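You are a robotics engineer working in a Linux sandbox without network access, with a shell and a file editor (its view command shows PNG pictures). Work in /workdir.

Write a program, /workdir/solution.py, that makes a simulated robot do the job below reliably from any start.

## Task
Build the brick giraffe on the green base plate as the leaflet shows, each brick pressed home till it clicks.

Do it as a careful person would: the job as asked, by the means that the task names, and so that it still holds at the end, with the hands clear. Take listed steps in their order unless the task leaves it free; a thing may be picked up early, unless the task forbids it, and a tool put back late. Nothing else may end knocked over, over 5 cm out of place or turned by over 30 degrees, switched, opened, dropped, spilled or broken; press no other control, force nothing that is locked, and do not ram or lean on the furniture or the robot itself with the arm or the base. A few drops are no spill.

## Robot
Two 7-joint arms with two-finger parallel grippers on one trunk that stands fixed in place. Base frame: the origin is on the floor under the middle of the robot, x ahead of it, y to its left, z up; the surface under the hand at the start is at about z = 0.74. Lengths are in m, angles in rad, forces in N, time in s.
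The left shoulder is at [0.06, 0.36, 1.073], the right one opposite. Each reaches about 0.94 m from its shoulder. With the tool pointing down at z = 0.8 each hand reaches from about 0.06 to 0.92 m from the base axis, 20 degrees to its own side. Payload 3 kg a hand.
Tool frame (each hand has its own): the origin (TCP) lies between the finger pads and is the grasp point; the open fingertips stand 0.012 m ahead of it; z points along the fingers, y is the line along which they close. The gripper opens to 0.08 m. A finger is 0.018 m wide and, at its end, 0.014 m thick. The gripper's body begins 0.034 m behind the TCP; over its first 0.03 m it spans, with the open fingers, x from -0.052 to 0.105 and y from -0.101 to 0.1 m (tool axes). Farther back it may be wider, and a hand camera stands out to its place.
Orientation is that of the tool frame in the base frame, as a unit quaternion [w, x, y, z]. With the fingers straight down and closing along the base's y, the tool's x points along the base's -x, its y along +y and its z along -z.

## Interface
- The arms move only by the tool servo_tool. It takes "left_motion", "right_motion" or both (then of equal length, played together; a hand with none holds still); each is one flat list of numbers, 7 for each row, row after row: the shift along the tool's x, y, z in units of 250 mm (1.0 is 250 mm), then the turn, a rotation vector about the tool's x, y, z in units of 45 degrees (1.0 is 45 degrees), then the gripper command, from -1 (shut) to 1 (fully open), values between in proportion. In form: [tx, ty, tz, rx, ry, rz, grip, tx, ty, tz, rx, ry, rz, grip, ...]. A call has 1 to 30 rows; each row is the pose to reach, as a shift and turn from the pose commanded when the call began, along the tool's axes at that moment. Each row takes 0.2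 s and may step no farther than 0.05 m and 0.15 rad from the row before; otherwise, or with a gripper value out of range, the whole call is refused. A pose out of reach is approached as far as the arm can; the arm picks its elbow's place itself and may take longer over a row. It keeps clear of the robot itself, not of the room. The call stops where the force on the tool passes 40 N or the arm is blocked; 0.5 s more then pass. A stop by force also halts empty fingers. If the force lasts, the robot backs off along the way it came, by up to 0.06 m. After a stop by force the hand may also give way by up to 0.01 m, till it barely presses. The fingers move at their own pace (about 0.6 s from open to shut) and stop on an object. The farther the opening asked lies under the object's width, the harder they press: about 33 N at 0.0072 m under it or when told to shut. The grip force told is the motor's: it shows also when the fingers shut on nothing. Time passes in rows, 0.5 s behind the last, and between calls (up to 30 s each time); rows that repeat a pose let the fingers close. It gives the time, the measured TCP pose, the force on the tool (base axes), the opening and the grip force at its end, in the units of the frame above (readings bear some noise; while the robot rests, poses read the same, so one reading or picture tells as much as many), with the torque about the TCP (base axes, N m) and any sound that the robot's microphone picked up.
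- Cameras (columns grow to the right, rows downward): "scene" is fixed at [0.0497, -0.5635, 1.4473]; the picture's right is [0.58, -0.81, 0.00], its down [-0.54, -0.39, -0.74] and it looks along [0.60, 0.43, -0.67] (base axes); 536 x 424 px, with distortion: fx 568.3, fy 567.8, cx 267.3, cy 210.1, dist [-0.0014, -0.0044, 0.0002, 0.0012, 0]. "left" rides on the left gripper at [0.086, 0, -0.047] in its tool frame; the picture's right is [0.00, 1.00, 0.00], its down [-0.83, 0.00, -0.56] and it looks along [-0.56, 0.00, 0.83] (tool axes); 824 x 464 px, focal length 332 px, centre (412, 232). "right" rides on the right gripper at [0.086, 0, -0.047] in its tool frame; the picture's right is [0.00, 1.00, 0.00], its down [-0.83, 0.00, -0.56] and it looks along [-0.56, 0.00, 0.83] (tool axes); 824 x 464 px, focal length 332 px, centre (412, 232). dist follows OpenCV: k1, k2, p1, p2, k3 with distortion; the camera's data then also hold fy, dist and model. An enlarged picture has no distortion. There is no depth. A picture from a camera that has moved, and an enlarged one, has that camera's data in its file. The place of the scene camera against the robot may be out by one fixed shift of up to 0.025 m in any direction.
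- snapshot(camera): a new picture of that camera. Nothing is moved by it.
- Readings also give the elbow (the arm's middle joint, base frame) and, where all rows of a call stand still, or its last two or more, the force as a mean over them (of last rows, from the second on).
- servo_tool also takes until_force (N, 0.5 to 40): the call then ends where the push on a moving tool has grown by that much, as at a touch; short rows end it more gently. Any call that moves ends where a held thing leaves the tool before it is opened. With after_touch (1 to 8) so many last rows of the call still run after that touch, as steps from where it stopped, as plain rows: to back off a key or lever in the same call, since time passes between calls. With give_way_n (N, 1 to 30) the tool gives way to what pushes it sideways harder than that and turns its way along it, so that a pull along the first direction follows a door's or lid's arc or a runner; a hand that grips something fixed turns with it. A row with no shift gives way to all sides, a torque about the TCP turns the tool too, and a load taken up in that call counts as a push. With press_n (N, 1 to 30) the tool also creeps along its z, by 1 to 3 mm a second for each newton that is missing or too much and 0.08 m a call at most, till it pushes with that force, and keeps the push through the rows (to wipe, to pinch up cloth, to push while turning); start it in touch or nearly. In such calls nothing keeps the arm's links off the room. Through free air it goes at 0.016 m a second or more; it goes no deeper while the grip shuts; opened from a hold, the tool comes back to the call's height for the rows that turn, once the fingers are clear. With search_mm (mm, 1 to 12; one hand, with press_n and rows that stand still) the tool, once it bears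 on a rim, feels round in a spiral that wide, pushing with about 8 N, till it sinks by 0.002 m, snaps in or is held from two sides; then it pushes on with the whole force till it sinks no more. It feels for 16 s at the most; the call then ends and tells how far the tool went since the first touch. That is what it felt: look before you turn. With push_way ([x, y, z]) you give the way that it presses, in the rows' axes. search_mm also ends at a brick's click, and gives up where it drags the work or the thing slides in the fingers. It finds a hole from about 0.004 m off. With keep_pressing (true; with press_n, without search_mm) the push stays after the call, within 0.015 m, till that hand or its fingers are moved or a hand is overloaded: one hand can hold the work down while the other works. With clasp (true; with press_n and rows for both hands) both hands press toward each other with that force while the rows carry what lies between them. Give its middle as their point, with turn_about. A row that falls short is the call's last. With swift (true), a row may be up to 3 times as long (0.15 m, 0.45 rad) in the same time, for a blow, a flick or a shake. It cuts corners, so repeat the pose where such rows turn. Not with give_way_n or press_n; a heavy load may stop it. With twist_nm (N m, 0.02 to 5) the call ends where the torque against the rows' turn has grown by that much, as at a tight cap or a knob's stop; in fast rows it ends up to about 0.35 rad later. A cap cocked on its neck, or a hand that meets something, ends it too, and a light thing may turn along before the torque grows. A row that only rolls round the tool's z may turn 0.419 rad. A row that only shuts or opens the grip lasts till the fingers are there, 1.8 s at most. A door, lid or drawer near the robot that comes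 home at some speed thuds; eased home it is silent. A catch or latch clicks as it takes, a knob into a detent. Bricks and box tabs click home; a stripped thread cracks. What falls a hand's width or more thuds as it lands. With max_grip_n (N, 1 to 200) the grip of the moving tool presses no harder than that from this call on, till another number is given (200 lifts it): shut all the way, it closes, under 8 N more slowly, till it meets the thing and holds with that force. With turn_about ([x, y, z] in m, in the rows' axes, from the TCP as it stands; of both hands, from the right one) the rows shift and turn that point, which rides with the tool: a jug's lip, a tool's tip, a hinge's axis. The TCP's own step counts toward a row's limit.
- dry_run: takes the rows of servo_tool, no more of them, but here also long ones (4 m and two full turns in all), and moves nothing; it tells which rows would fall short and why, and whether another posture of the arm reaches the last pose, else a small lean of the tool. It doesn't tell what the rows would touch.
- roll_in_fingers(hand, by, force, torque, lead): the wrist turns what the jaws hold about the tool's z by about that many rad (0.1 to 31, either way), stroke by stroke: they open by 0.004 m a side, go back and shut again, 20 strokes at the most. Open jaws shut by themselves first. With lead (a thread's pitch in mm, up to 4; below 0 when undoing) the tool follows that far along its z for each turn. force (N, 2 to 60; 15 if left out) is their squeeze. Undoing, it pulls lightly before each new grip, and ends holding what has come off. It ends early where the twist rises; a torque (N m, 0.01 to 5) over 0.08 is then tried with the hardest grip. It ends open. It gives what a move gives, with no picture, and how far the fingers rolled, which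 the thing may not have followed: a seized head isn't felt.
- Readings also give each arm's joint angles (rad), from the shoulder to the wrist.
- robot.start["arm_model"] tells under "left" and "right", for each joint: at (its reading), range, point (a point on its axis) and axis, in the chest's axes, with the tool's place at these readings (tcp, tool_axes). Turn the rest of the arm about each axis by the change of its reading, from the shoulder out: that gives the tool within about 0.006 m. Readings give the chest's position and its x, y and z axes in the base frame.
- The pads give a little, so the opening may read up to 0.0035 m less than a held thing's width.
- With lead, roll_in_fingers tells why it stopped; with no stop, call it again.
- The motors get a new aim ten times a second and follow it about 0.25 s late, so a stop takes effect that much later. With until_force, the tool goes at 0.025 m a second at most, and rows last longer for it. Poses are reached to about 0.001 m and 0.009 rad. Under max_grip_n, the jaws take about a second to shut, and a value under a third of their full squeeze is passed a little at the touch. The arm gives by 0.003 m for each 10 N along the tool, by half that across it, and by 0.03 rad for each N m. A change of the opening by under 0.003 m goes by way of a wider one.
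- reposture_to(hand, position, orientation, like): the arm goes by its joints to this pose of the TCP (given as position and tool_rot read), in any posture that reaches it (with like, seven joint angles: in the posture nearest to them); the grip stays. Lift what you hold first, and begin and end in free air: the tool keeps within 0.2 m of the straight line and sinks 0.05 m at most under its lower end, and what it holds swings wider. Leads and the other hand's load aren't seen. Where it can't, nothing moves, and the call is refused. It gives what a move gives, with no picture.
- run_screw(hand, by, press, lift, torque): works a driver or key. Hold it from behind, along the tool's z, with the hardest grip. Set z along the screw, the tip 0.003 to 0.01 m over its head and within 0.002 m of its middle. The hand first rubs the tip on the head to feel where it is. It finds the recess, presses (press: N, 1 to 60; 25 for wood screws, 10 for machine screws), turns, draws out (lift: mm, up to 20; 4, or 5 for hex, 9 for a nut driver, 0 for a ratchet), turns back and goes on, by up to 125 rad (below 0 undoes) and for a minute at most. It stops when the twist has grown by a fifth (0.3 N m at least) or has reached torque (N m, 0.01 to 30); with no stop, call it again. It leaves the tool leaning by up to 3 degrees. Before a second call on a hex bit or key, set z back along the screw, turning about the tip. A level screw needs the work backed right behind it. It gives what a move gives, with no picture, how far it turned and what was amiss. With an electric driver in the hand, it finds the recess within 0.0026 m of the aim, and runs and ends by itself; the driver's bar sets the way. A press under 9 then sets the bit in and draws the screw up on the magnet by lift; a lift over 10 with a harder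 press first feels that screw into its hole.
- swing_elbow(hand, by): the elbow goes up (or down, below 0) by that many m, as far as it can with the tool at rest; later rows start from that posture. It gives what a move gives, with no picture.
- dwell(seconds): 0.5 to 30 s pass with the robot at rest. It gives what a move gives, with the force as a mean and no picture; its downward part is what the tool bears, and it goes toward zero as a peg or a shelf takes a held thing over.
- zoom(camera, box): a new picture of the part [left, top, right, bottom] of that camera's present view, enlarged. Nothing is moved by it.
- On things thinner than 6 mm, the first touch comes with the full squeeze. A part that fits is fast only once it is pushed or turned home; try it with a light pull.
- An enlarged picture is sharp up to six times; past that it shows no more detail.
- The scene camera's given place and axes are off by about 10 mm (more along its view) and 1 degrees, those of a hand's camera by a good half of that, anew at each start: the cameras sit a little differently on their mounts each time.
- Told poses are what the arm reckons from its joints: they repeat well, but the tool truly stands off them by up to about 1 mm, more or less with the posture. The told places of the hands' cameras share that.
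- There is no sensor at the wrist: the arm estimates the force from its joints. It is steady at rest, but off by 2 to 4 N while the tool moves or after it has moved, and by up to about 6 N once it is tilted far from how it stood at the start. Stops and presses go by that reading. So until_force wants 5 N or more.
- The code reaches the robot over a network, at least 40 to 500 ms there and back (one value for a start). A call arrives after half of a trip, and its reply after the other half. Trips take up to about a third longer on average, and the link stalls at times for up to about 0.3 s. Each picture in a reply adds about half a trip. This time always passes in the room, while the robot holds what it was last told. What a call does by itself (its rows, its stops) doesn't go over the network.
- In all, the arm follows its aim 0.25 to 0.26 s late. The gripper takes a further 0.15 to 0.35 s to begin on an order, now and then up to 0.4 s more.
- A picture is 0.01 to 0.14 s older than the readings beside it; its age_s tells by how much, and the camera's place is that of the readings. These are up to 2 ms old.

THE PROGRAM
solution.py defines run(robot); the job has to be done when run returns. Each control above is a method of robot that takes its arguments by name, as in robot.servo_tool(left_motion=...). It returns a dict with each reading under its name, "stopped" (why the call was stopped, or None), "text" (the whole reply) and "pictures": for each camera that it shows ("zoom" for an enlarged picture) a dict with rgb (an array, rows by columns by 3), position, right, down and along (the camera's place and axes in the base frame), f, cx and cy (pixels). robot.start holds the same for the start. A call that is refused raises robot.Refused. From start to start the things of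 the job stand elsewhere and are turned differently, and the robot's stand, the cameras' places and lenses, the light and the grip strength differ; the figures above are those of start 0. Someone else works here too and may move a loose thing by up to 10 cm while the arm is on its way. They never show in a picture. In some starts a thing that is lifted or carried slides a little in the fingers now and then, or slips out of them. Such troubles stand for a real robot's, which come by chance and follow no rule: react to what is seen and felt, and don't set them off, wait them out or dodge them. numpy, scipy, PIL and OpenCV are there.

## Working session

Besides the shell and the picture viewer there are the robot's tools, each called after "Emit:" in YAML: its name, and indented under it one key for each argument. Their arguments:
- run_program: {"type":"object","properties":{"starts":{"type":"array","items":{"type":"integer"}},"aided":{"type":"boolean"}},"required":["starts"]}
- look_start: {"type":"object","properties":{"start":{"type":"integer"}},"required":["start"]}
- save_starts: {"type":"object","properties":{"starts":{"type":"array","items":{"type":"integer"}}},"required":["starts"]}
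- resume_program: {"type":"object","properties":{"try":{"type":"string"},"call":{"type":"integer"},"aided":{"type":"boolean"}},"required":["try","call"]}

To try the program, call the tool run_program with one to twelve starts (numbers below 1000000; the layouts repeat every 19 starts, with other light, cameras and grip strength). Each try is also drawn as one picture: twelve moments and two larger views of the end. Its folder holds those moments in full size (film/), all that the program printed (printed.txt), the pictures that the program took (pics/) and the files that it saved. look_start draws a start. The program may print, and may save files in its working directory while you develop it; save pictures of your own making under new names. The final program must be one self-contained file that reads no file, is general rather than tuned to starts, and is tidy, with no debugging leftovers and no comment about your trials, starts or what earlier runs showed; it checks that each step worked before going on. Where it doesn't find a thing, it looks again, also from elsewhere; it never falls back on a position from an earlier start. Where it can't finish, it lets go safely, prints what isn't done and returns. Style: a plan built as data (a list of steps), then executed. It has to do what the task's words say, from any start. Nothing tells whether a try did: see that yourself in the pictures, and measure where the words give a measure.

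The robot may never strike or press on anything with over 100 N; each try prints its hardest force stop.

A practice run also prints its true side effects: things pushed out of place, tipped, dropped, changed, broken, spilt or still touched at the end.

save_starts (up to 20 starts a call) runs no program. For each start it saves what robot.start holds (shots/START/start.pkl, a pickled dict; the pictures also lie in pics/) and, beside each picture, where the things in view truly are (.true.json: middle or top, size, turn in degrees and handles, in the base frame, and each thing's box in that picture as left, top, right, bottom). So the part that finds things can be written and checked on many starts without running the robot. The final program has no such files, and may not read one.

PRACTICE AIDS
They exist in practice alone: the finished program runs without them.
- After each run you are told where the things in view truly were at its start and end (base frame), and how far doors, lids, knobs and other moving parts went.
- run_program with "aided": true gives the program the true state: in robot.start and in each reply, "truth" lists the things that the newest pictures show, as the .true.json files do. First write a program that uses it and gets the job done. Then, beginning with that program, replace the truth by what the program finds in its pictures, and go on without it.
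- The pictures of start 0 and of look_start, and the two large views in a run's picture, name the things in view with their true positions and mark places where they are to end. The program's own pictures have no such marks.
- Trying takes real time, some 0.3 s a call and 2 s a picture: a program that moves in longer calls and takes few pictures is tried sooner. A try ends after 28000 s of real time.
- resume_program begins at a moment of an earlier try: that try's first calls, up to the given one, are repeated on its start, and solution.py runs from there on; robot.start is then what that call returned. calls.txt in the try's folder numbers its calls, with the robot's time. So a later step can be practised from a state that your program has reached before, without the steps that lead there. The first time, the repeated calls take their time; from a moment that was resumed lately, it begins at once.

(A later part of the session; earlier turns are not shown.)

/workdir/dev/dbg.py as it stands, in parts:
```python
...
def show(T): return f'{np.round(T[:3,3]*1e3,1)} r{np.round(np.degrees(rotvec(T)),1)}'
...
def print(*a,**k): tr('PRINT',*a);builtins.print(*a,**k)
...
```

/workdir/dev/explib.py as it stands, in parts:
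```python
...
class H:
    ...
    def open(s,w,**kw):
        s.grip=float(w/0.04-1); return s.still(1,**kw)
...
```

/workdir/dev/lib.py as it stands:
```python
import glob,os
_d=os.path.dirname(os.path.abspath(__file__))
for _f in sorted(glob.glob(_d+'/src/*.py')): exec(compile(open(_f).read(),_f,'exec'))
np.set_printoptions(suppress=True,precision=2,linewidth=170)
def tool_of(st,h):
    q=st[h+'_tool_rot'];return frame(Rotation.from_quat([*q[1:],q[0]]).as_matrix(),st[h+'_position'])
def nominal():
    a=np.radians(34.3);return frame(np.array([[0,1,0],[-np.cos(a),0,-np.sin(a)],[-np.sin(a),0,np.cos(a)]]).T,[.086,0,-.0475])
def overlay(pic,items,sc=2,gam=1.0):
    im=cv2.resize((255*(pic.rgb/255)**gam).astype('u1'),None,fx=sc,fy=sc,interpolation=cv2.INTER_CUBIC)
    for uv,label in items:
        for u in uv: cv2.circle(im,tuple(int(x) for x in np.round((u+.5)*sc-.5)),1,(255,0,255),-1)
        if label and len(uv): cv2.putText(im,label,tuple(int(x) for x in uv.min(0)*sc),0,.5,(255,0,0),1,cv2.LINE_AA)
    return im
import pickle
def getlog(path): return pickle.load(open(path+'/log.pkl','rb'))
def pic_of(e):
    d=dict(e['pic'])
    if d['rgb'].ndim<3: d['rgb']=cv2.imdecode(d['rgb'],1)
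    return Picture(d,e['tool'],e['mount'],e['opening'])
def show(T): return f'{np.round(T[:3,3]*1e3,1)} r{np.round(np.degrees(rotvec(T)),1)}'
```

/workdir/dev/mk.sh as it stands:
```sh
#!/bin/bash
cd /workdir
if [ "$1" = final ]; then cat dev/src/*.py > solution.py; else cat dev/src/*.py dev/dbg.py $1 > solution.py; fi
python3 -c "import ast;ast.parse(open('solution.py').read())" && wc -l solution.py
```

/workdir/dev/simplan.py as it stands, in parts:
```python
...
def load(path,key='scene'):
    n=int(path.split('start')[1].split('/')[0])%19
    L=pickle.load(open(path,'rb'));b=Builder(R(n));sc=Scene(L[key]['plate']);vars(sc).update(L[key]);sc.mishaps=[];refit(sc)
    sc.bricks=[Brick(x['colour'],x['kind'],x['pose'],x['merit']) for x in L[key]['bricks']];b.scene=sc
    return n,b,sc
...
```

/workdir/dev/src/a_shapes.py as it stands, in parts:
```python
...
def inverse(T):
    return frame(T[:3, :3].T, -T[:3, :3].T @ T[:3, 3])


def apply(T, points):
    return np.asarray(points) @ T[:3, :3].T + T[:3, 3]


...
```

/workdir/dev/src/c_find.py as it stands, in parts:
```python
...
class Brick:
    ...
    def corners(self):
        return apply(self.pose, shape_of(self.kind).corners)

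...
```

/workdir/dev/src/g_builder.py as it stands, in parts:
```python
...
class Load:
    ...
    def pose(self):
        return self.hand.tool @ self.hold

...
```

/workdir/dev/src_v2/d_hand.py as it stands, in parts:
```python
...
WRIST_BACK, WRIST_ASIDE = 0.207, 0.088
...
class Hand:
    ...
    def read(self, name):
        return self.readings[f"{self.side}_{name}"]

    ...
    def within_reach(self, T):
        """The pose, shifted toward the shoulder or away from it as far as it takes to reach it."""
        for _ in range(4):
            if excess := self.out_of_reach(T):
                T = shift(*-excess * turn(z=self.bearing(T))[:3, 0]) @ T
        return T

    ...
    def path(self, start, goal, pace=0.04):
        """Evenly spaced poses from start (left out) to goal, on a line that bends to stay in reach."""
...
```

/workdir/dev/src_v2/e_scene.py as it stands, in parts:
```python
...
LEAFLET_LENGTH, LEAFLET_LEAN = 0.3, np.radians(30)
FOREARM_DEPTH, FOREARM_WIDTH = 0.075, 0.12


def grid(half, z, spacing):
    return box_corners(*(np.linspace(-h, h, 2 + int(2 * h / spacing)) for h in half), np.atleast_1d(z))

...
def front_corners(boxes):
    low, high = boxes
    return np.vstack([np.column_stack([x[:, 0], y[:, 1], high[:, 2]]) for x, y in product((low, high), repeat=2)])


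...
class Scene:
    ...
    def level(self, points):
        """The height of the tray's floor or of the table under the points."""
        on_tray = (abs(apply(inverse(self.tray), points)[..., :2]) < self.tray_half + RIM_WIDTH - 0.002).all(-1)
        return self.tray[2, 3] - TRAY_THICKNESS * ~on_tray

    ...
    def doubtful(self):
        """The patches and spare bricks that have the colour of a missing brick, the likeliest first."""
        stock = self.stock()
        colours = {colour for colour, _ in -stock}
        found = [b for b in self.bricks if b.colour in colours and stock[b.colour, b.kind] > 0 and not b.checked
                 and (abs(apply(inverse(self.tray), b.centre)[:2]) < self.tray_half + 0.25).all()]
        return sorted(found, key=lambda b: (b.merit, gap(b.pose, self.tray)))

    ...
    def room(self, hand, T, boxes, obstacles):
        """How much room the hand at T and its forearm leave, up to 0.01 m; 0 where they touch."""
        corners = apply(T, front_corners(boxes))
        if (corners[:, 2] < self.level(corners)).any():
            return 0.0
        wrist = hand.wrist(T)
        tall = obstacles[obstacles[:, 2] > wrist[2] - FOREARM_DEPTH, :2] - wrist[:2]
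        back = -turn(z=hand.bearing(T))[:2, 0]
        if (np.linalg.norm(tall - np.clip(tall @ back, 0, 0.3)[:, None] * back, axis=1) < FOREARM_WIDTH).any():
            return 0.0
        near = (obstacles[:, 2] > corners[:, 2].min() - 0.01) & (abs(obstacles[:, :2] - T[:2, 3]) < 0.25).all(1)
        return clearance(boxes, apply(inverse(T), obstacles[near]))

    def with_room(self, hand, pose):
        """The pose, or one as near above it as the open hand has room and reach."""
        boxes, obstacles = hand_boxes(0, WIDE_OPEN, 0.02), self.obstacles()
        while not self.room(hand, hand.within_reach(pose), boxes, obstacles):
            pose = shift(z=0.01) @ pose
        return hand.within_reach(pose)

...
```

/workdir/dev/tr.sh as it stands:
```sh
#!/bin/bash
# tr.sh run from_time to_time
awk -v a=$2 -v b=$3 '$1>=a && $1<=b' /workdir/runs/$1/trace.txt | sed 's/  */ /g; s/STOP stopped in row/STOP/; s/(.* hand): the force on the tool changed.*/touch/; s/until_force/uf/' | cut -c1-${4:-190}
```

```bash
cd /workdir; dev/tr.sh 012_start2 255 300 220; echo; dev/tr.sh 012_start10 290 330 200; python3 - <<'E'
import sys;sys.path.insert(0,'dev')
from simplan import *
n,b,sc=load('runs/012_start2/log.pkl','last');print(show(sc.tray),sc.tray_half)
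E
```

```text
 255.6 play r 7 [ 738. -193. 991.] h0.1 tilt23.3 err [-0.3 0.4 -0.7] F [2. 0.5 0.5] op 0.0799 g 0.0 
 255.6 look 28 right f=332
 261.0 play r 12 [ 458.9 -500. 1099.2] h-0.0 tilt0.4 err [-1.1 0. -0.8] F [1. 0. 0.1] op 0.0799 g 0.0 
 265.9 play l 10 [704.2 75.6 985.2] h0.2 tilt23.0 err [-0.1 1.4 -0.2] F [ 2.1 -0.4 2.6] op 0.0799 g 0.0 
 265.9 look 29 left f=332
 271.2 play l 7 [742.3 297.6 985. ] h0.1 tilt23.0 err [-0.2 0.4 -0.4] F [1.3 1.5 3. ] op 0.0799 g 0.0 
 271.2 look 30 left f=332
 275.5 play l 9 [ 460. 295.2 1099.6] h-0.1 tilt0.3 err [ 0. 0.6 -0.4] F [ 2.2 -0.4 2.6] op 0.0799 g 0.0 
 277.3 play r 5 [ 418.8 -432.9 991.7] h-0.3 tilt23.1 err [-0.2 0.3 -0. ] F [0.4 0.6 0.7] op 0.0799 g 0.2 
 277.3 look 31 right f=332
 277.3 inspect black None [ 405. -552. 751.] up 1.00 m0.000
 280.4 play r 6 [ 412.9 -564.1 858.3] h-28.8 tilt17.0 err [ 1.2 -1. 0.2] F [0.5 1.2 0.9] op 0.0799 g 0.0 
 280.4 look 32 right f=332
 280.4 -> inspect ['black None [ 404. -587. 751.] up 1.00 m0.000']
 280.4 inspect black None [ 402. -621. 751.] up 1.00 m0.000
 283.8 play r 8 [ 415.3 -622.2 858.5] h22.7 tilt17.0 err [-0.2 0.2 0.4] F [1.8 1.4 0.1] op 0.0799 g 0.2 
 283.8 look 33 right f=332
 283.8 -> inspect ['black None [ 404. -587. 751.] up 1.00 m0.000']
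 283.8 inspect black None [ 403. -700. 751.] up 1.00 m0.000
 286.2 play r 4 [ 415.3 -703.7 857.7] h15.3 tilt17.1 err [-0.1 -0. -0.4] F [0.6 1.9 0.5] op 0.0799 g 0.0 
 286.2 look 34 right f=332
 286.2 -> inspect ['black None [ 402. -749. 751.] up 1.00 m0.000']
 286.2 inspect black None [ 402. -749. 751.] up 1.00 m0.000
 288.5 play r 3 [ 415.2 -743. 858.1] h12.3 tilt17.3 err [ 0.4 10.3 0. ] F [ 1.7 1.1 -0.2] op 0.0799 g 0.0 STOP 3 (right hand): the force on the tool passed its limit 
 288.5 PRINT trouble: the right hand did not get where it was sent
 290.4 play l 6 [ 479.3 199.2 1099.5] h0.1 tilt14.8 err [-0.7 -0.8 -0.5] F [0.7 1.1 2.8] op 0.0799 g 0.1 
 295.9 play r 23 [ 480.6 -200.5 1100.7] h-0.0 tilt14.9 err [ 0.6 -0.5 0.7] F [0.8 0.5 0.8] op 0.0799 g 0.1 
 295.9 look 35 left f=332
 295.9 look 36 right f=332

 291.5 play r 5 {'uf': 9} [ 537.1 -362. 767.8] h34.7 tilt0.4 err [0.1 0.1 0. ] F [-1.6 0.8 0.9] op 0.046 g 0.0 
 292.9 play r 1 [ 537.1 -362.1 767.7] h34.7 tilt0.4 err [ 0. -0.1 -0.1] F [-1. 0.4 0.6] op 0.0308 g 38.9 
 296.1 play r 12 [423.5 -85.7 813.3] h68.1 tilt0.4 err [-0.4 0.8 -1.1] F [ 0.2 -0.8 0.1] op 0.0308 g 38.5 
 296.1 sight 
 296.1 look 31 right f=332
 296.1 locate measure sup 0.68 seen 0.34 [0.2 0.3 0.3] r[ 0.2 0.1 -0.4]
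 296.1 locate measure sup 0.68 seen 0.34 [-8. 0.3 -1. ] r[ 0.2 23. -0.3]
 296.1 locate sight sup 0.82 seen 3.09 [-1.3 1.8 -0.2] r[ 0. 0. -0.1]
 296.1 -> sight plate [ 415.6 -101.9 749.2] h67.9 tilt0.0 grip [-0.2 -0.3 18.1] h0.4 tilt0.1
 296.1 lower 
 299.6 play r 4 {'uf': 9} [422.3 -87.2 783.1] h67.8 tilt0.2 err [0.4 0.1 0.2] F [-0.6 0. 0.3] op 0.0308 g 39.1 
 301.8 play r 7 {'uf': 6} [421.8 -87.5 777.1] h68.4 tilt0.1 err [-0.1 -0.2 4.7] F [-0.7 0.2 0.2] op 0.0308 g 39.4 STOP 7 touch
 301.8 -> lower rel [-0.2 -0.1 3.2] r[-0.2 -0. 0.2]
 301.8 press 
 303.1 play r 8 {'press_n': 20} [422.2 -87.6 774.1] h68.4 tilt0.3 err [ 0.4 -0.1 -3. ] F [ 1.2 -0.3 0.8] op 0.0308 g 39.3 STOP 3 (right hand): the force on the tool passed its limit HEARD click
 303.1 -> press True rel [-0.1 -0.4 0.2] r[-0. -0.2 0.2]
 303.1 press_home 
 303.1 -> press_home click
 305.0 play r 4 [422.3 -87.9 819. ] h68.4 tilt0.3 err [ 0.1 -0.3 -0.1] F [ 0.3 -0.7 -0.2] op 0.0436 g 0.0 
 305.0 carry_out ======== 2 light green 2x2
 305.0 pick right light green 2x2 [ 348.1 -406.4 749.3] h5.9 tilt0.0 up 1.00 grip [ 0. 0. 18.5] h-0.0 tilt11.5 open 0.045 cost 0.20
 308.7 play r 13 [ 347.6 -405.8 799.1] h6.1 tilt11.4 err [-0.5 0.6 1.3] F [ 0.7 -0.5 1.2] op 0.0456 g 0.0 
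 308.7 look 32 right f=736
 308.7 locate pinpoint sup 0.85 seen 0.40 [ 0.7 -0. 0.1] r[-0. -0. -0.1]
 311.7 play r 5 {'uf': 9} [ 348.9 -406.6 767.5] h5.5 tilt11.4 err [ 0.1 -0.2 -0.3] F [ 0.7 -1. 0.7] op 0.0456 g 0.0 
 313.6 play r 1 [ 348.8 -406.7 767.5] h5.5 tilt11.4 err [-0.1 -0.1 0. ] F [ 1.2 -0.9 0.1] op 0.0308 g 38.6 
 313.6 lay_down [ 497.1 -125.7 749.3] h128.5 tilt0.0
 318.8 play r 22 [ 497.7 -124.8 785.5] h128.0 tilt11.2 err [ 0.4 0.7 -2. ] F [-0.1 0. 0.6] op 0.0308 g 39.3 
 321.4 play r 9 {'uf': 6} [ 497.4 -125.6 767.7] h128.5 tilt11.8 err [ 0.1 -0.1 3.2] F [-0.4 -0.3 0.7] op 0.0308 g 39.1 STOP 9 touch
 323.3 play r 4 [ 497. -125.8 812.8] h128.5 tilt11.8 err [-0.4 -0.2 0.1] F [-1.3 -0.3 -0.3] op 0.0436 g 0.1 
 323.3 pick right light green 2x2 [ 497.1 -125.9 749.3] h128.5 tilt0.0 up 1.00 grip [ 0. 0. 18.5] h90.0 tilt0.0 open 0.046 cost 0.10
 325.6 play r 3 [ 497.5 -125.7 797.7] h128.7 tilt0.2 err [ 0.4 0.2 -0.1] F [ 0. -1. 0.] op 0.0456 g 0.1 
 325.6 look 33 right f=619
 325.6 locate pinpoint sup 0.88 seen 0.31 [ 0. -0.9 0. ] r[ 0. -0. -0.1]
 328.5 play r 5 {'uf': 9} [ 497.5 -125.7 767.5] h128.2 tilt0.3 err [-0.3 -0.4 -0.3] F [1.2 0.4 0.9] op 0.0456 g 0.1 
[ 626.5 -144.5  748.7] r[0.  0.  0.2] [0.15 0.39]
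```

```bash
cd /workdir; python3 - <<'E'
def sub(f,a,b):
    s=open(f).read();assert s.count(a)==1,(f,a,s.count(a));open(f,'w').write(s.replace(a,b))
S='dev/src/e_scene.py'
sub(S,'''FOREARM_DEPTH, FOREARM_WIDTH = 0.075, 0.12
''','''FOREARM_DEPTH, FOREARM_WIDTH = 0.075, 0.12
# How far round the tray, to the robot and the right, then ahead and to the left, bricks are sought.
SURROUNDINGS = np.array([[0.16, 0.1], [0.2, 0.25]])
ROOM_TO_THE_WALL = 0.27
''')
sub(S,'''                 and (abs(apply(inverse(self.tray), b.centre)[:2]) < self.tray_half + 0.25).all()]''','''                 and (apply(inverse(self.tray), b.centre)[:2] * [[-1], [1]] < self.tray_half + SURROUNDINGS).all()]''')
sub(S,'''        corners = apply(T, front_corners(boxes))
        if (corners[:, 2] < self.level(corners)).any():
            return 0.0
        wrist = hand.wrist(T)
''','''        corners, wrist = apply(T, front_corners(boxes)), hand.wrist(T)
        rightmost = apply(inverse(self.tray), np.vstack([corners, apply(T, (0, 0, -WRIST_BACK)) - [0, 0.08, 0]]))[:, 1].min()
        if (corners[:, 2] < self.level(corners)).any() or rightmost < -self.tray_half[1] - ROOM_TO_THE_WALL:
            return 0.0
''')
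sub(S,'''        while not self.room(hand, hand.within_reach(pose), boxes, obstacles):''','''        while pose[2, 3] < 1.2 and not self.room(hand, hand.within_reach(pose), boxes, obstacles):''')
E
python3 dev/simplan.py runs/010_start*/log.pkl | cut -c1-200; dev/mk.sh
```

```text
0 R R R R R R R L L R L L L L L L (r 2x3 p11) R R L TROUBLE 19 no black horn is to be seen 9.9
1 R R R R R R R L L R R L L L (r 2x3 ) L (l 2x2 p11) L R R L L 8.3
11 R (r 2x2 p11) R R R R R L L L R L L L (r 2x2 p11) R L (r 2x2 p21) L L L L L 9.5
14 R R R (r 2x3 slope ) R R R R L L L L R (l 2x2 slope ) R L L L (r 2x3 ) R R L L 8.0
3 R R R R R L L L L L L L L R (l 2x2 ) (r horn ) L (l 2x2 p11) L R (r 2x3 slope ) R R L 12.2
4 L R R R R R R L L L L L L L R L R R L (l horn h26p11) L 11.3
7 R R R R R R R L L R (l 2x2 slope h14) L L R L (r 2x3 slope ) L L R R L (l horn p11) L 29.6
9 R R R R R L L L L L L L Lh22 L R (r 2x2 ) L R R L L 6.0
1850 solution.py
```

Emit:
run_program:
  starts: [21,24,27,31,34,35,36,37]

```text
start 21: the program ran to its end; ended at 335 s after 123 calls; force stops 0; side effects: none; picture: runs/013_start21/film.png
truly, at the start (base frame, m): green base plate middle [0.607, -0.148, 0.754], turned 91.0 degrees; black two-by-two brick middle [0.557, -0.271, 0.761], turned 128.0 degrees; black two-by-two brick middle [0.729, -0.476, 0.761], turned 48.0 degrees; light green two-by-two brick middle [0.572, -0.338, 0.761], turned -163.0 degrees; yellow two-by-two brick middle [0.495, -0.44, 0.761], turned -33.0 degrees; yellow two-by-two brick middle [0.593, -0.487, 0.761], turned -175.0 degrees; yellow two-by-two brick middle [0.553, 0.155, 0.761], turned -155.0 degrees; yellow two-by-two brick middle [0.72, -0.258, 0.761], turned -70.0 degrees; yellow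 two-by-six brick middle [0.505, 0.308, 0.752], turned 52.0 degrees; yellow two-by-two sloped brick middle [0.648, 0.159, 0.761], turned -13.0 degrees; brown two-by-two brick middle [0.493, -0.244, 0.761], turned -56.0 degrees; yellow two-by-two brick middle [0.493, -0.075, 0.761], turned -40.0 degrees; yellow two-by-two sloped brick middle [0.722, -0.032, 0.761], turned -42.0 degrees; brown two-by-two brick middle [0.722, -0.331, 0.761], turned 133.0 degrees; yellow two-by-two brick middle [0.723, 0.226, 0.761], turned -77.0 degrees; brown two-by-two brick middle [0.643, 0.013, 0.761], turned -61.0 degrees
truly, at the end (base frame, m): green base plate middle [0.54, -0.382, 0.768], turned -69.0 degrees; black two-by-two brick middle [0.553, -0.427, 0.781], turned -70.0 degrees; black two-by-two brick middle [0.729, -0.476, 0.761], turned 48.0 degrees; light green two-by-two brick middle [0.572, -0.338, 0.761], turned -163.0 degrees; yellow two-by-two brick middle [0.492, -0.451, 0.761], turned -47.0 degrees; yellow two-by-two brick middle [0.591, -0.494, 0.761], turned -172.0 degrees; yellow two-by-two brick middle [0.553, 0.155, 0.761], turned -155.0 degrees; yellow two-by-two brick middle [0.72, -0.258, 0.761], turned -70.0 degrees; yellow two-by-six brick middle [0.505, 0.308, 0.752], turned 52.0 degrees; yellow two-by-two sloped brick middle [0.648, 0.159, 0.761], turned -13.0 degrees; brown two-by-two brick middle [0.493, -0.244, 0.761], turned -56.0 degrees; yellow two-by-two brick middle [0.493, -0.075, 0.761], turned -40.0 degrees; yellow two-by-two sloped brick middle [0.722, -0.032, 0.761], turned -42.0 degrees; brown two-by-two brick middle [0.722, -0.331, 0.761], turned 133.0 degrees; yellow two-by-two brick middle [0.723, 0.226, 0.761], turned -77.0 degrees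; brown two-by-two brick middle [0.643, 0.013, 0.761], turned -61.0 degrees
  trouble: the model is not where it was
  trouble: something is in the way where the brick was to be laid
  trouble: something is in the way where the brick was to be laid
  trouble: something is in the way where the brick was to be laid
  trouble: something is in the way where the brick was to be laid
  trouble: something is in the way where the brick was to be laid
  trouble: something is in the way where the brick was to be laid
  trouble: the fingers met something on the way down
not done: leaflet step 2, black 2x2
not done: leaflet step 2, black 2x2
not done: leaflet step 2, light green 2x2
not done: leaflet step 3, yellow 2x2
not done: leaflet step 3, yellow 2x2
not done: leaflet step 4, yellow 2x2
not done: leaflet step 4, yellow 2x2
not done: leaflet step 5, yellow 2x6
not done: leaflet step 6, yellow 2x2
not done: leaflet step 6, brown 2x2
not done: leaflet step 6, yellow 2x2 slope
not done: leaflet step 7, brown 2x2
not done: leaflet step 7, yellow 2x2 slope
not done: leaflet step 8, yellow 2x2
not done: leaflet step 8, brown 2x2
not done: leaflet step 9, yellow 2x2
not done: leaflet step 9, yellow 2x3
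not done: leaflet step 10, yellow 2x3 slope
not done: leaflet step 11, black horn
not done: leaflet step 11, black horn
0 of 20 bricks are built in
real 523 sim 335.2

start 24: the program ran to its end; ended at 860 s after 377 calls; force stops 0; side effects: none; picture: runs/013_start24/film.png
truly, at the start (base frame, m): green base plate middle [0.708, -0.137, 0.754], turned 91.0 degrees; black two-by-two brick middle [0.734, -0.349, 0.761], turned -66.0 degrees; black two-by-two brick middle [0.829, -0.118, 0.761], turned 21.0 degrees; light green two-by-two brick middle [0.801, -0.307, 0.761], turned -43.0 degrees; yellow two-by-two brick middle [0.59, -0.421, 0.761], turned 103.0 degrees; yellow two-by-two brick middle [0.808, -0.198, 0.761], turned 84.0 degrees; yellow two-by-two brick middle [0.819, 0.044, 0.761], turned 35.0 degrees; yellow two-by-two brick middle [0.84, -0.043, 0.761], turned -11.0 degrees; yellow two-by-six brick middle [0.692, 0.15, 0.761], turned 84.0 degrees; yellow two-by-two sloped brick middle [0.739, 0.361, 0.752], turned -85.0 degrees; brown two-by-two brick middle [0.605, -0.096, 0.761], turned -26.0 degrees; yellow two-by-two brick middle [0.855, 0.208, 0.761], turned 169.0 degrees; yellow two-by-two sloped brick middle [0.815, 0.391, 0.752], turned 7.0 degrees; brown two-by-two brick middle [0.766, -0.462, 0.761], turned -71.0 degrees; yellow two-by-two brick middle [0.678, 0.237, 0.761], turned 98.0 degrees; brown two-by-two brick middle [0.788, 0.14, 0.761], turned -5.0 degrees
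truly, at the end (base frame, m): green base plate middle [0.719, -0.136, 0.754], turned 91.0 degrees; black two-by-two brick middle [0.719, -0.184, 0.767], turned -89.0 degrees; black two-by-two brick middle [0.718, -0.12, 0.767], turned 1.0 degrees; light green two-by-two brick middle [0.749, -0.072, 0.767], turned 1.0 degrees; yellow two-by-two brick middle [0.718, -0.12, 0.786], turned 91.0 degrees; yellow two-by-two brick middle [0.719, -0.184, 0.786], turned 91.0 degrees; yellow two-by-two brick middle [0.718, -0.12, 0.806], turned 1.0 degrees; yellow two-by-two brick middle [0.72, -0.184, 0.806], turned -89.0 degrees; yellow two-by-six brick middle [0.719, -0.152, 0.825], turned 91.0 degrees; yellow two-by-two sloped brick middle [0.72, -0.184, 0.844], turned -89.0 degrees; brown two-by-two brick middle [0.719, -0.152, 0.844], turned 91.0 degrees; yellow two-by-two brick middle [0.719, -0.12, 0.844], turned -179.0 degrees; yellow two-by-two sloped brick middle [0.719, -0.152, 0.863], turned -89.0 degrees; brown two-by-two brick middle [0.719, -0.12, 0.863], turned -89.0 degrees; yellow two-by-two brick middle [0.719, -0.12, 0.882], turned 1.0 degrees; brown two-by-two brick middle [0.719, -0.12, 0.902], turned -89.0 degrees
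20 of 20 bricks are built in
real 1285 sim 860.2

start 27: the program ran to its end; ended at 701 s after 292 calls; force stops 0; side effects: none; picture: runs/013_start27/film.png
truly, at the start (base frame, m): green base plate middle [0.607, -0.098, 0.754], turned 91.0 degrees; black two-by-two brick middle [0.625, -0.382, 0.761], turned 30.0 degrees; black two-by-two brick middle [0.723, -0.411, 0.761], turned 5.0 degrees; light green two-by-two brick middle [0.654, -0.314, 0.761], turned 88.0 degrees; yellow two-by-two brick middle [0.495, -0.1, 0.761], turned -21.0 degrees; yellow two-by-two brick middle [0.648, -0.241, 0.761], turned -100.0 degrees; yellow two-by-two brick middle [0.512, -0.005, 0.761], turned 73.0 degrees; yellow two-by-two brick middle [0.724, -0.151, 0.761], turned -38.0 degrees; yellow two-by-six brick middle [0.508, 0.18, 0.761], turned -80.0 degrees; yellow two-by-two sloped brick middle [0.634, 0.06, 0.761], turned 168.0 degrees; brown two-by-two brick middle [0.441, 0.026, 0.752], turned -175.0 degrees; yellow two-by-two brick middle [0.526, 0.092, 0.761], turned -151.0 degrees; yellow two-by-two sloped brick middle [0.805, 0.258, 0.752], turned -109.0 degrees; brown two-by-two brick middle [0.544, -0.355, 0.761], turned 76.0 degrees; yellow two-by-two brick middle [0.728, 0.346, 0.752], turned 45.0 degrees; brown two-by-two brick middle [0.535, 0.39, 0.752], turned 95.0 degrees
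truly, at the end (base frame, m): green base plate middle [0.616, -0.098, 0.754], turned 92.0 degrees; black two-by-two brick middle [0.614, -0.05, 0.767], turned 2.0 degrees; black two-by-two brick middle [0.617, -0.114, 0.767], turned 2.0 degrees; light green two-by-two brick middle [0.586, -0.163, 0.767], turned 92.0 degrees; yellow two-by-two brick middle [0.617, -0.114, 0.786], turned -88.0 degrees; yellow two-by-two brick middle [0.617, -0.114, 0.805], turned -88.0 degrees; yellow two-by-two brick middle [0.614, -0.05, 0.805], turned 92.0 degrees; yellow two-by-two brick middle [0.614, -0.05, 0.786], turned 2.0 degrees; yellow two-by-six brick middle [0.615, -0.082, 0.825], turned -88.0 degrees; yellow two-by-two sloped brick middle [0.614, -0.05, 0.844], turned 92.0 degrees; brown two-by-two brick middle [0.615, -0.082, 0.844], turned -88.0 degrees; yellow two-by-two brick middle [0.617, -0.114, 0.844], turned -178.0 degrees; yellow two-by-two sloped brick middle [0.615, -0.082, 0.863], turned 92.0 degrees; brown two-by-two brick middle [0.616, -0.114, 0.901], turned 92.0 degrees; yellow two-by-two brick middle [0.616, -0.114, 0.921], turned 3.0 degrees; brown two-by-two brick middle [0.616, -0.114, 0.863], turned 92.0 degrees
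20 of 20 bricks are built in
real 1139 sim 701.2

start 31: the program ran to its end; ended at 991 s after 361 calls; force stops 0; side effects: none; picture: runs/013_start31/film.png
truly, at the start (base frame, m): green base plate middle [0.707, -0.148, 0.754], turned 91.0 degrees; black two-by-two brick middle [0.838, -0.433, 0.761], turned -1.0 degrees; black two-by-two brick middle [0.616, -0.491, 0.761], turned 56.0 degrees; light green two-by-two brick middle [0.837, -0.292, 0.761], turned 22.0 degrees; yellow two-by-two brick middle [0.541, -0.498, 0.752], turned 37.0 degrees; yellow two-by-two brick middle [0.829, -0.219, 0.761], turned 139.0 degrees; yellow two-by-two brick middle [0.718, -0.024, 0.761], turned -6.0 degrees; yellow two-by-two brick middle [0.606, -0.401, 0.761], turned 42.0 degrees; yellow two-by-six brick middle [0.748, 0.323, 0.752], turned 41.0 degrees; yellow two-by-two sloped brick middle [0.543, 0.201, 0.752], turned 80.0 degrees; brown two-by-two brick middle [0.803, 0.128, 0.761], turned 95.0 degrees; yellow two-by-two brick middle [0.856, -0.105, 0.761], turned -115.0 degrees; yellow two-by-two sloped brick middle [0.839, 0.019, 0.761], turned -29.0 degrees; brown two-by-two brick middle [0.829, -0.372, 0.761], turned 139.0 degrees; yellow two-by-two brick middle [0.679, 0.22, 0.761], turned 138.0 degrees; brown two-by-two brick middle [0.622, -0.091, 0.761], turned 136.0 degrees
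truly, at the end (base frame, m): green base plate middle [0.727, -0.14, 0.754], turned 89.0 degrees; black two-by-two brick middle [0.727, -0.124, 0.767], turned -1.0 degrees; black two-by-two brick middle [0.726, -0.188, 0.767], turned 89.0 degrees; light green two-by-two brick middle [0.76, -0.077, 0.767], turned -1.0 degrees; yellow two-by-two brick middle [0.728, -0.124, 0.882], turned 88.0 degrees; yellow two-by-two brick middle [0.727, -0.124, 0.786], turned 89.0 degrees; yellow two-by-two brick middle [0.726, -0.188, 0.786], turned -1.0 degrees; yellow two-by-two brick middle [0.726, -0.188, 0.806], turned -1.0 degrees; yellow two-by-six brick middle [0.727, -0.156, 0.825], turned -91.0 degrees; yellow two-by-two sloped brick middle [0.727, -0.156, 0.863], turned -91.0 degrees; brown two-by-two brick middle [0.728, -0.124, 0.902], turned 88.0 degrees; yellow two-by-two brick middle [0.727, -0.124, 0.806], turned -91.0 degrees; yellow two-by-two sloped brick middle [0.726, -0.188, 0.844], turned -91.0 degrees; brown two-by-two brick middle [0.728, -0.124, 0.863], turned 179.0 degrees; yellow two-by-two brick middle [0.727, -0.124, 0.844], turned 179.0 degrees; brown two-by-two brick middle [0.727, -0.156, 0.844], turned -91.0 degrees
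20 of 20 bricks are built in
real 1434 sim 990.8

start 34: the program ran to its end; ended at 716 s after 287 calls; force stops 0; side effects: none; picture: runs/013_start34/film.png
truly, at the start (base frame, m): green base plate middle [0.453, 0.001, 0.754], turned -169.0 degrees; black two-by-two brick middle [0.368, 0.108, 0.761], turned -91.0 degrees; black two-by-two brick middle [0.378, -0.354, 0.761], turned 87.0 degrees; light green two-by-two brick middle [0.352, -0.302, 0.761], turned -159.0 degrees; yellow two-by-two brick middle [0.546, -0.239, 0.761], turned 107.0 degrees; yellow two-by-two brick middle [0.445, -0.115, 0.761], turned 105.0 degrees; yellow two-by-two brick middle [0.308, 0.081, 0.761], turned -56.0 degrees; yellow two-by-two brick middle [0.433, -0.295, 0.761], turned -44.0 degrees; yellow two-by-six brick middle [0.377, 0.314, 0.761], turned 169.0 degrees; yellow two-by-two sloped brick middle [0.463, 0.412, 0.752], turned -26.0 degrees; brown two-by-two brick middle [0.331, -0.089, 0.761], turned 164.0 degrees; yellow two-by-two brick middle [0.382, 0.449, 0.752], turned -107.0 degrees; yellow two-by-two sloped brick middle [0.324, 0.157, 0.761], turned 69.0 degrees; brown two-by-two brick middle [0.509, -0.144, 0.761], turned 104.0 degrees; yellow two-by-two brick middle [0.476, 0.111, 0.761], turned 103.0 degrees; brown two-by-two brick middle [0.411, 0.248, 0.761], turned -22.0 degrees
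truly, at the end (base frame, m): green base plate middle [0.458, 0.006, 0.754], turned -170.0 degrees; black two-by-two brick middle [0.411, -0.002, 0.767], turned -80.0 degrees; black two-by-two brick middle [0.474, 0.009, 0.767], turned 100.0 degrees; light green two-by-two brick middle [0.527, -0.014, 0.767], turned -80.0 degrees; yellow two-by-two brick middle [0.474, 0.01, 0.844], turned 100.0 degrees; yellow two-by-two brick middle [0.411, -0.002, 0.787], turned 100.0 degrees; yellow two-by-two brick middle [0.411, -0.002, 0.806], turned -80.0 degrees; yellow two-by-two brick middle [0.475, 0.01, 0.921], turned -80.0 degrees; yellow two-by-six brick middle [0.443, 0.004, 0.825], turned 10.0 degrees; yellow two-by-two sloped brick middle [0.443, 0.004, 0.863], turned -170.0 degrees; brown two-by-two brick middle [0.443, 0.004, 0.844], turned 100.0 degrees; yellow two-by-two brick middle [0.474, 0.01, 0.882], turned -80.0 degrees; yellow two-by-two sloped brick middle [0.411, -0.001, 0.844], turned -170.0 degrees; brown two-by-two brick middle [0.474, 0.01, 0.863], turned 100.0 degrees; yellow two-by-two brick middle [0.474, 0.009, 0.786], turned 100.0 degrees; brown two-by-two brick middle [0.475, 0.01, 0.902], turned 10.0 degrees
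20 of 20 bricks are built in
real 1186 sim 715.4

start 35: the program ran to its end; ended at 73 s after 44 calls; force stops 1, the hardest at 40 N; side effects: none; picture: runs/013_start35/film.png
truly, at the start (base frame, m): green base plate middle [0.569, 0.134, 0.754], turned 4.0 degrees; black two-by-two brick middle [0.483, 0.024, 0.761], turned 176.0 degrees; black two-by-two brick middle [0.715, -0.238, 0.761], turned 62.0 degrees; light green two-by-two brick middle [0.485, -0.155, 0.761], turned 31.0 degrees; yellow two-by-two brick middle [0.669, -0.037, 0.761], turned 60.0 degrees; yellow two-by-two brick middle [0.564, -0.039, 0.761], turned 141.0 degrees; yellow two-by-two brick middle [0.623, 0.51, 0.752], turned -175.0 degrees; yellow two-by-two brick middle [0.452, -0.036, 0.761], turned -1.0 degrees; yellow two-by-six brick middle [0.529, 0.369, 0.761], turned -89.0 degrees; yellow two-by-two sloped brick middle [0.717, 0.213, 0.761], turned 4.0 degrees; brown two-by-two brick middle [0.717, 0.495, 0.752], turned -116.0 degrees; yellow two-by-two brick middle [0.607, 0.35, 0.761], turned 97.0 degrees; yellow two-by-two sloped brick middle [0.633, 0.421, 0.761], turned 113.0 degrees; brown two-by-two brick middle [0.691, -0.154, 0.761], turned 88.0 degrees; yellow two-by-two brick middle [0.693, 0.049, 0.761], turned -168.0 degrees; brown two-by-two brick middle [0.471, 0.275, 0.761], turned 95.0 degrees
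truly, at the end (base frame, m): green base plate middle [0.569, 0.134, 0.754], turned 4.0 degrees; black two-by-two brick middle [0.483, 0.024, 0.761], turned 176.0 degrees; black two-by-two brick middle [0.715, -0.238, 0.761], turned 62.0 degrees; light green two-by-two brick middle [0.485, -0.155, 0.761], turned 31.0 degrees; yellow two-by-two brick middle [0.669, -0.037, 0.761], turned 60.0 degrees; yellow two-by-two brick middle [0.564, -0.039, 0.761], turned 141.0 degrees; yellow two-by-two brick middle [0.623, 0.51, 0.752], turned -175.0 degrees; yellow two-by-two brick middle [0.452, -0.036, 0.761], turned -1.0 degrees; yellow two-by-six brick middle [0.529, 0.369, 0.761], turned -89.0 degrees; yellow two-by-two sloped brick middle [0.717, 0.213, 0.761], turned 4.0 degrees; brown two-by-two brick middle [0.717, 0.495, 0.752], turned -116.0 degrees; yellow two-by-two brick middle [0.607, 0.35, 0.761], turned 97.0 degrees; yellow two-by-two sloped brick middle [0.633, 0.421, 0.761], turned 113.0 degrees; brown two-by-two brick middle [0.691, -0.154, 0.761], turned 88.0 degrees; yellow two-by-two brick middle [0.693, 0.049, 0.761], turned -168.0 degrees; brown two-by-two brick middle [0.471, 0.275, 0.761], turned 95.0 degrees
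  trouble: the views of the base plate disagree
  trouble: a call was refused: row 1 steps farther than a row can; nothing moved
  trouble: a call was refused: row 1 steps farther than a row can; nothing moved
  trouble: a call was refused: row 1 steps farther than a row can; nothing moved
  trouble: a call was refused: row 1 steps farther than a row can; nothing moved
  trouble: a call was refused: row 1 steps farther than a row can; nothing moved
  trouble: a call was refused: row 1 steps farther than a row can; nothing moved
  trouble: a call was refused: row 1 steps farther than a row can; nothing moved
not done: leaflet step 2, black 2x2
not done: leaflet step 2, black 2x2
not done: leaflet step 2, light green 2x2
not done: leaflet step 3, yellow 2x2
not done: leaflet step 3, yellow 2x2
not done: leaflet step 4, yellow 2x2
not done: leaflet step 4, yellow 2x2
not done: leaflet step 5, yellow 2x6
not done: leaflet step 6, yellow 2x2
not done: leaflet step 6, brown 2x2
not done: leaflet step 6, yellow 2x2 slope
not done: leaflet step 7, brown 2x2
not done: leaflet step 7, yellow 2x2 slope
not done: leaflet step 8, yellow 2x2
not done: leaflet step 8, brown 2x2
not done: leaflet step 9, yellow 2x2
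not done: leaflet step 9, yellow 2x3
not done: leaflet step 10, yellow 2x3 slope
not done: leaflet step 11, black horn
not done: leaflet step 11, black horn
0 of 20 bricks are built in
real 121 sim 73.0

start 36: the program ran to its end; ended at 961 s after 404 calls; force stops 0; side effects: none; picture: runs/013_start36/film.png
truly, at the start (base frame, m): green base plate middle [0.457, -0.098, 0.754], turned 91.0 degrees; black two-by-two brick middle [0.583, -0.048, 0.761], turned 21.0 degrees; black two-by-two brick middle [0.393, -0.395, 0.761], turned 166.0 degrees; light green two-by-two brick middle [0.293, -0.411, 0.752], turned -27.0 degrees; yellow two-by-two brick middle [0.592, -0.388, 0.761], turned 179.0 degrees; yellow two-by-two brick middle [0.563, -0.327, 0.761], turned 153.0 degrees; yellow two-by-two brick middle [0.343, -0.007, 0.761], turned -146.0 degrees; yellow two-by-two brick middle [0.512, -0.43, 0.761], turned -151.0 degrees; yellow two-by-six brick middle [0.505, 0.066, 0.761], turned 173.0 degrees; yellow two-by-two sloped brick middle [0.341, 0.051, 0.761], turned -97.0 degrees; brown two-by-two brick middle [0.295, 0.32, 0.752], turned -109.0 degrees; yellow two-by-two brick middle [0.594, 0.017, 0.761], turned 160.0 degrees; yellow two-by-two sloped brick middle [0.482, 0.183, 0.761], turned -155.0 degrees; brown two-by-two brick middle [0.344, -0.149, 0.761], turned 177.0 degrees; yellow two-by-two brick middle [0.427, 0.153, 0.761], turned -43.0 degrees; brown two-by-two brick middle [0.548, -0.111, 0.761], turned 147.0 degrees
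truly, at the end (base frame, m): green base plate middle [0.463, -0.098, 0.754], turned 91.0 degrees; black two-by-two brick middle [0.462, -0.05, 0.767], turned 1.0 degrees; black two-by-two brick middle [0.463, -0.114, 0.767], turned -179.0 degrees; light green two-by-two brick middle [0.433, -0.162, 0.767], turned 1.0 degrees; yellow two-by-two brick middle [0.464, -0.114, 0.882], turned -179.0 degrees; yellow two-by-two brick middle [0.463, -0.114, 0.786], turned -179.0 degrees; yellow two-by-two brick middle [0.462, -0.05, 0.806], turned -178.0 degrees; yellow two-by-two brick middle [0.463, -0.114, 0.806], turned -178.0 degrees; yellow two-by-six brick middle [0.463, -0.082, 0.825], turned 91.0 degrees; yellow two-by-two sloped brick middle [0.463, -0.082, 0.863], turned 92.0 degrees; brown two-by-two brick middle [0.464, -0.114, 0.902], turned -89.0 degrees; yellow two-by-two brick middle [0.462, -0.05, 0.786], turned -178.0 degrees; yellow two-by-two sloped brick middle [0.462, -0.05, 0.844], turned 91.0 degrees; brown two-by-two brick middle [0.463, -0.082, 0.844], turned 91.0 degrees; yellow two-by-two brick middle [0.464, -0.114, 0.844], turned 1.0 degrees; brown two-by-two brick middle [0.464, -0.114, 0.863], turned 91.0 degrees
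  trouble: the views of the base plate disagree
  trouble: the brick slipped out of the fingers
20 of 20 bricks are built in
real 1501 sim 960.6

start 37: the program ran to its end; ended at 1659 s after 687 calls; force stops 0; side effects: none; picture: runs/013_start37/film.png
truly, at the start (base frame, m): green base plate middle [0.691, -0.144, 0.754], turned -177.0 degrees; black two-by-two brick middle [0.531, 0.022, 0.761], turned -147.0 degrees; black two-by-two brick middle [0.489, -0.199, 0.761], turned -170.0 degrees; light green two-by-two brick middle [0.729, -0.443, 0.761], turned 154.0 degrees; yellow two-by-two brick middle [0.559, -0.461, 0.761], turned 3.0 degrees; yellow two-by-two brick middle [0.609, -0.313, 0.761], turned -15.0 degrees; yellow two-by-two brick middle [0.671, 0.048, 0.761], turned 59.0 degrees; yellow two-by-two brick middle [0.617, -0.053, 0.761], turned -164.0 degrees; yellow two-by-six brick middle [0.561, 0.392, 0.752], turned -169.0 degrees; yellow two-by-two sloped brick middle [0.576, 0.261, 0.761], turned 100.0 degrees; brown two-by-two brick middle [0.693, 0.205, 0.761], turned 76.0 degrees; yellow two-by-two brick middle [0.66, 0.27, 0.761], turned 81.0 degrees; yellow two-by-two sloped brick middle [0.591, 0.141, 0.761], turned 28.0 degrees; brown two-by-two brick middle [0.519, -0.14, 0.761], turned 83.0 degrees; yellow two-by-two brick middle [0.58, 0.333, 0.752], turned 145.0 degrees; brown two-by-two brick middle [0.714, 0.12, 0.761], turned 55.0 degrees
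truly, at the end (base frame, m): green base plate middle [0.699, -0.14, 0.754], turned -178.0 degrees; black two-by-two brick middle [0.651, -0.142, 0.767], turned -178.0 degrees; black two-by-two brick middle [0.715, -0.139, 0.767], turned -178.0 degrees; light green two-by-two brick middle [0.764, -0.17, 0.767], turned 92.0 degrees; yellow two-by-two brick middle [0.715, -0.139, 0.806], turned 2.0 degrees; yellow two-by-two brick middle [0.715, -0.139, 0.786], turned 2.0 degrees; yellow two-by-two brick middle [0.652, -0.142, 0.806], turned 92.0 degrees; yellow two-by-two brick middle [0.651, -0.142, 0.787], turned -178.0 degrees; yellow two-by-six brick middle [0.684, -0.14, 0.825], turned 2.0 degrees; yellow two-by-two sloped brick middle [0.684, -0.14, 0.863], turned -178.0 degrees; brown two-by-two brick middle [0.717, -0.138, 0.902], turned -178.0 degrees; yellow two-by-two brick middle [0.717, -0.139, 0.883], turned -178.0 degrees; yellow two-by-two sloped brick middle [0.652, -0.141, 0.844], turned -178.0 degrees; brown two-by-two brick middle [0.684, -0.14, 0.844], turned 92.0 degrees; yellow two-by-two brick middle [0.718, -0.138, 0.921], turned -87.0 degrees; brown two-by-two brick middle [0.716, -0.139, 0.863], turned -178.0 degrees
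  trouble: the brick slipped out of the fingers
  trouble: no brick comes to hand
  trouble: the model is not where it was
  trouble: the brick slipped out of the fingers
  trouble: the model is not where it was
  trouble: the model is not where it was
  trouble: the model is not where it was
  trouble: the model is not where it was
  trouble: the model is not where it was
  trouble: the model is not where it was
  trouble: the model is not where it was
no click was heard: leaflet step 10, yellow 2x3 slope
not done: leaflet step 11, black horn
19 of 20 bricks are built in
real 2483 sim 1658.5
```

```bash
cd /workdir; dev/tr.sh 013_start21 85 175 200 | head -70
```

```text
 87.3 play l 8 [ 533. 288.7 1008.8] h-0.1 tilt14.9 err [-0.5 0.5 0.7] F [1.5 0. 1.9] op 0.08 g 0.0 
 87.3 look 13 left f=332
 87.3 inspect black None [667. 288. 751.] up 1.00 m0.000
 108.0 play l 7 [673.9 286. 857.9] h-6.7 tilt17.2 err [ 0. 0.5 -1. ] F [0.9 1.1 1.1] op 0.08 g 0.1 
 108.0 look 14 left f=332
 108.0 -> inspect ['black horn [662. 283. 751.] up 1.00 m0.062']
 108.0 -> survey plate [ 607. -148.1 748.8] h-88.4 tilt0.0 stock {('black', None): 1}
 108.0 carry_out ======== 0 black 2x2
 108.0 pick right black 2x2 [ 555.8 -270.2 748.8] h37.5 tilt0.0 up 1.00 grip [ 0. 0. 18.5] h90.0 tilt0.0 open 0.046 cost 0.43
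 113.4 play l 10 [ 460.3 294.5 1100.6] h0.3 tilt0.1 err [ 0.3 -0.4 0.6] F [0.8 0.6 0.5] op 0.08 g 0.1 
 116.3 play r 11 [ 553.8 -270.3 796.9] h37.8 tilt0.1 err [-2. -0.1 -0.4] F [0.3 0. 1. ] op 0.046 g 0.0 
 116.3 look 15 right f=550
 116.3 locate pinpoint sup 0.10 seen 0.40 [-15.5 1. -0. ] r[-0. -0. -0.5]
 116.3 locate pinpoint sup 0.09 seen 0.41 [ 0. -4.3 -0.1] r[-0. -0. 0.]
 116.3 locate pinpoint sup 0.15 seen 0.30 [-0.6 3.5 1.2] r[-0. 0. 0.1]
 116.3 locate pinpoint sup 0.11 seen 0.31 [-4.3 -0.2 -0.3] r[0. 0. 0.]
 116.3 locate pinpoint sup 0.12 seen 0.31 [ 1.4 -2.4 2.6] r[ 0. -0. -0.]
 116.3 locate pinpoint sup 0.11 seen 0.32 [ 4.9 -0.4 0.7] r[ 0. -0. 0.]
 116.3 inspect black 2x2 [ 556. -270. 760.] up 1.00 m0.153
 119.0 play r 7 [ 564.2 -271.7 875. ] h10.1 tilt17.6 err [0.6 0.1 0.4] F [ 1. 1. -0.2] op 0.08 g 0.1 
 119.0 look 16 right f=332
 119.0 -> inspect []
 119.0 pick right black 2x2 [ 510.9 -305.8 748.8] h37.1 tilt0.0 up 1.00 grip [ 0. 0. 18.5] h180.0 tilt0.0 open 0.046 cost 0.33
 125.8 play r 18 [ 511.4 -306.2 796.8] h127.5 tilt0.4 err [ 0.5 -0.4 -0.5] F [ 0.6 -0.9 1.5] op 0.046 g 0.1 
 125.8 look 17 right f=545
 125.8 locate pinpoint sup 0.77 seen 0.41 [-0.1 0.6 -0.1] r[0. 0. 0.1]
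 125.8 locate pinpoint sup 0.77 seen 0.41 [ 0. -0. -0.] r[ 0. 0. -0.]
 125.8 locate pinpoint sup 0.59 seen 0.31 [-0. 0.2 -0.1] r[0. 0. 0.1]
 125.8 locate pinpoint sup 0.74 seen 0.27 [ 0. -0. -0.] r[-0. -0. -0.1]
 125.8 locate pinpoint sup 0.58 seen 0.31 [-0. -0.1 -0.1] r[-0. -0. -0.1]
 125.8 locate pinpoint sup 0.60 seen 0.31 [-0.1 0. -0.1] r[-0. -0. 0.1]
 128.6 play r 5 {'uf': 9} [ 510.5 -305.6 767.4] h126.9 tilt0.3 err [ 0. -0.1 0.1] F [0.8 0.5 1.8] op 0.046 g 0.0 
 130.3 play r 1 [ 510.4 -305.6 767.3] h126.9 tilt0.3 err [-0.1 0. -0.1] F [0.7 0. 1.8] op 0.031 g 26.5 
 133.2 play r 10 [ 605.8 -100. 814. ] h91.5 tilt0.3 err [0.3 0.2 0.1] F [ 1.6 -0.4 1.8] op 0.031 g 27.1 
 133.2 sight 
 133.2 look 18 right f=332
 133.2 locate measure sup 0.61 seen 0.37 [ 0. -0.1 0.4] r[ 0. -0. -0.2]
 133.2 locate measure sup 0.61 seen 0.37 [ 8.2 -0.1 -0.9] r[ -0. -22.9 -0.1]
 133.2 locate sight sup 0.85 seen 2.21 [-0.2 -0.1 0.1] r[-0. 0. 0.]
 133.2 -> sight plate [ 606.9 -147.9 748.9] h-88.4 tilt0.0 grip [ 0.1 -0. 18. ] h180.0 tilt0.2
 133.2 lower 
 136.4 play r 4 {'uf': 9} [ 605.6 -100.1 782.7] h91.5 tilt0.3 err [ 0.1 -0.1 0.2] F [ 1.7 -0.4 0.6] op 0.0309 g 26.9 
 137.6 play r 7 {'uf': 6} [ 605.7 -100. 782.3] h91.5 tilt0.2 err [ 0.2 -0. 10.3] F [0.6 0.6 1.1] op 0.0309 g 27.1 STOP 2 touch
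 137.6 -> lower rel [0. 0.2 8.8] r[-0. 0. -0.1]
 137.6 press 
 137.6 -> press False rel [0. 0.2 8.8] r[-0. 0. -0.1]
 139.3 play r 5 [605.4 -99.6 811.8] h91.5 tilt0.4 err [-0.3 0.4 -0.5] F [ 2.9 0.6 -0.5] op 0.0309 g 27.1 
 140.4 play r 2 [ 605.6 -100.8 813.5] h91.9 tilt0.3 err [ 0.1 -0.8 -0. ] F [ 1.2 -0.7 0.5] op 0.0309 g 26.9 
 140.4 sight 
 140.4 look 19 right f=332
 140.4 locate measure sup 0.17 seen 0.36 [-5.1 -1.9 0.5] r[-2.1 0.7 4.5]
 140.4 locate measure sup 0.58 seen 0.38 [ 9.8 0.5 -7.1] r[ 1.7 -20.9 0.4]
 140.4 locate sight sup 0.04 seen 2.13 [ 6.4 5.8 -0. ] r[ 0. 0. -0.]
 140.4 PRINT trouble: the model is not where it was
 140.4 recover 
 140.4 lay_down [ 558.3 -428.3 748.8] h-127.6 tilt0.0
 145.2 play r 12 [ 556.8 -427.5 795.9] h51.9 tilt3.1 err [-1.7 1. 3.1] F [-0.7 1.5 7. ] op 0.0309 g 27.1 
 146.3 play r 10 {'uf': 6} [ 556.9 -427.5 795.6] h51.9 tilt3.1 err [-1.6 1. 25.8] F [ 1.2 -0.3 2.1] op 0.0309 g 26.7 STOP 2 touch
 146.3 PRINT trouble: something is in the way where the brick was to be laid
 146.3 recover 
 146.3 lay_down [ 558.3 -428.3 748.8] h-87.5 tilt0.0
 149.3 play r 11 [ 559.1 -427.7 796. ] h92.4 tilt2.6 err [0.6 0.6 3.2] F [ 0.5 2.1 11.7] op 0.0308 g 26.5 
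 150.6 play r 10 {'uf': 6} [ 558.7 -427.9 793.4] h92.4 tilt2.5 err [ 0.2 0.4 23.6] F [ 0.9 -0.7 3. ] op 0.0309 g 27.1 STOP 3 touch
 150.6 PRINT trouble: something is in the way where the brick was to be laid
 150.6 recover 
 150.6 lay_down [ 558.3 -428.3 748.8] h-167.7 tilt0.0
 154.5 play r 16 [ 558. -429.2 793.3] h12.6 tilt2.9 err [-0.3 -0.7 0.5] F [1.9 0.1 1.6] op 0.0309 g 27.0 
 155.9 play r 9 {'uf': 6} [ 558.5 -428.9 789.2] h12.6 tilt2.9 err [ 0.2 -0.4 19.4] F [ 0.6 -1.1 1. ] op 0.0309 g 26.4 STOP 4 touch
 155.9 PRINT trouble: something is in the way where the brick was to be laid
 155.9 recover 
```

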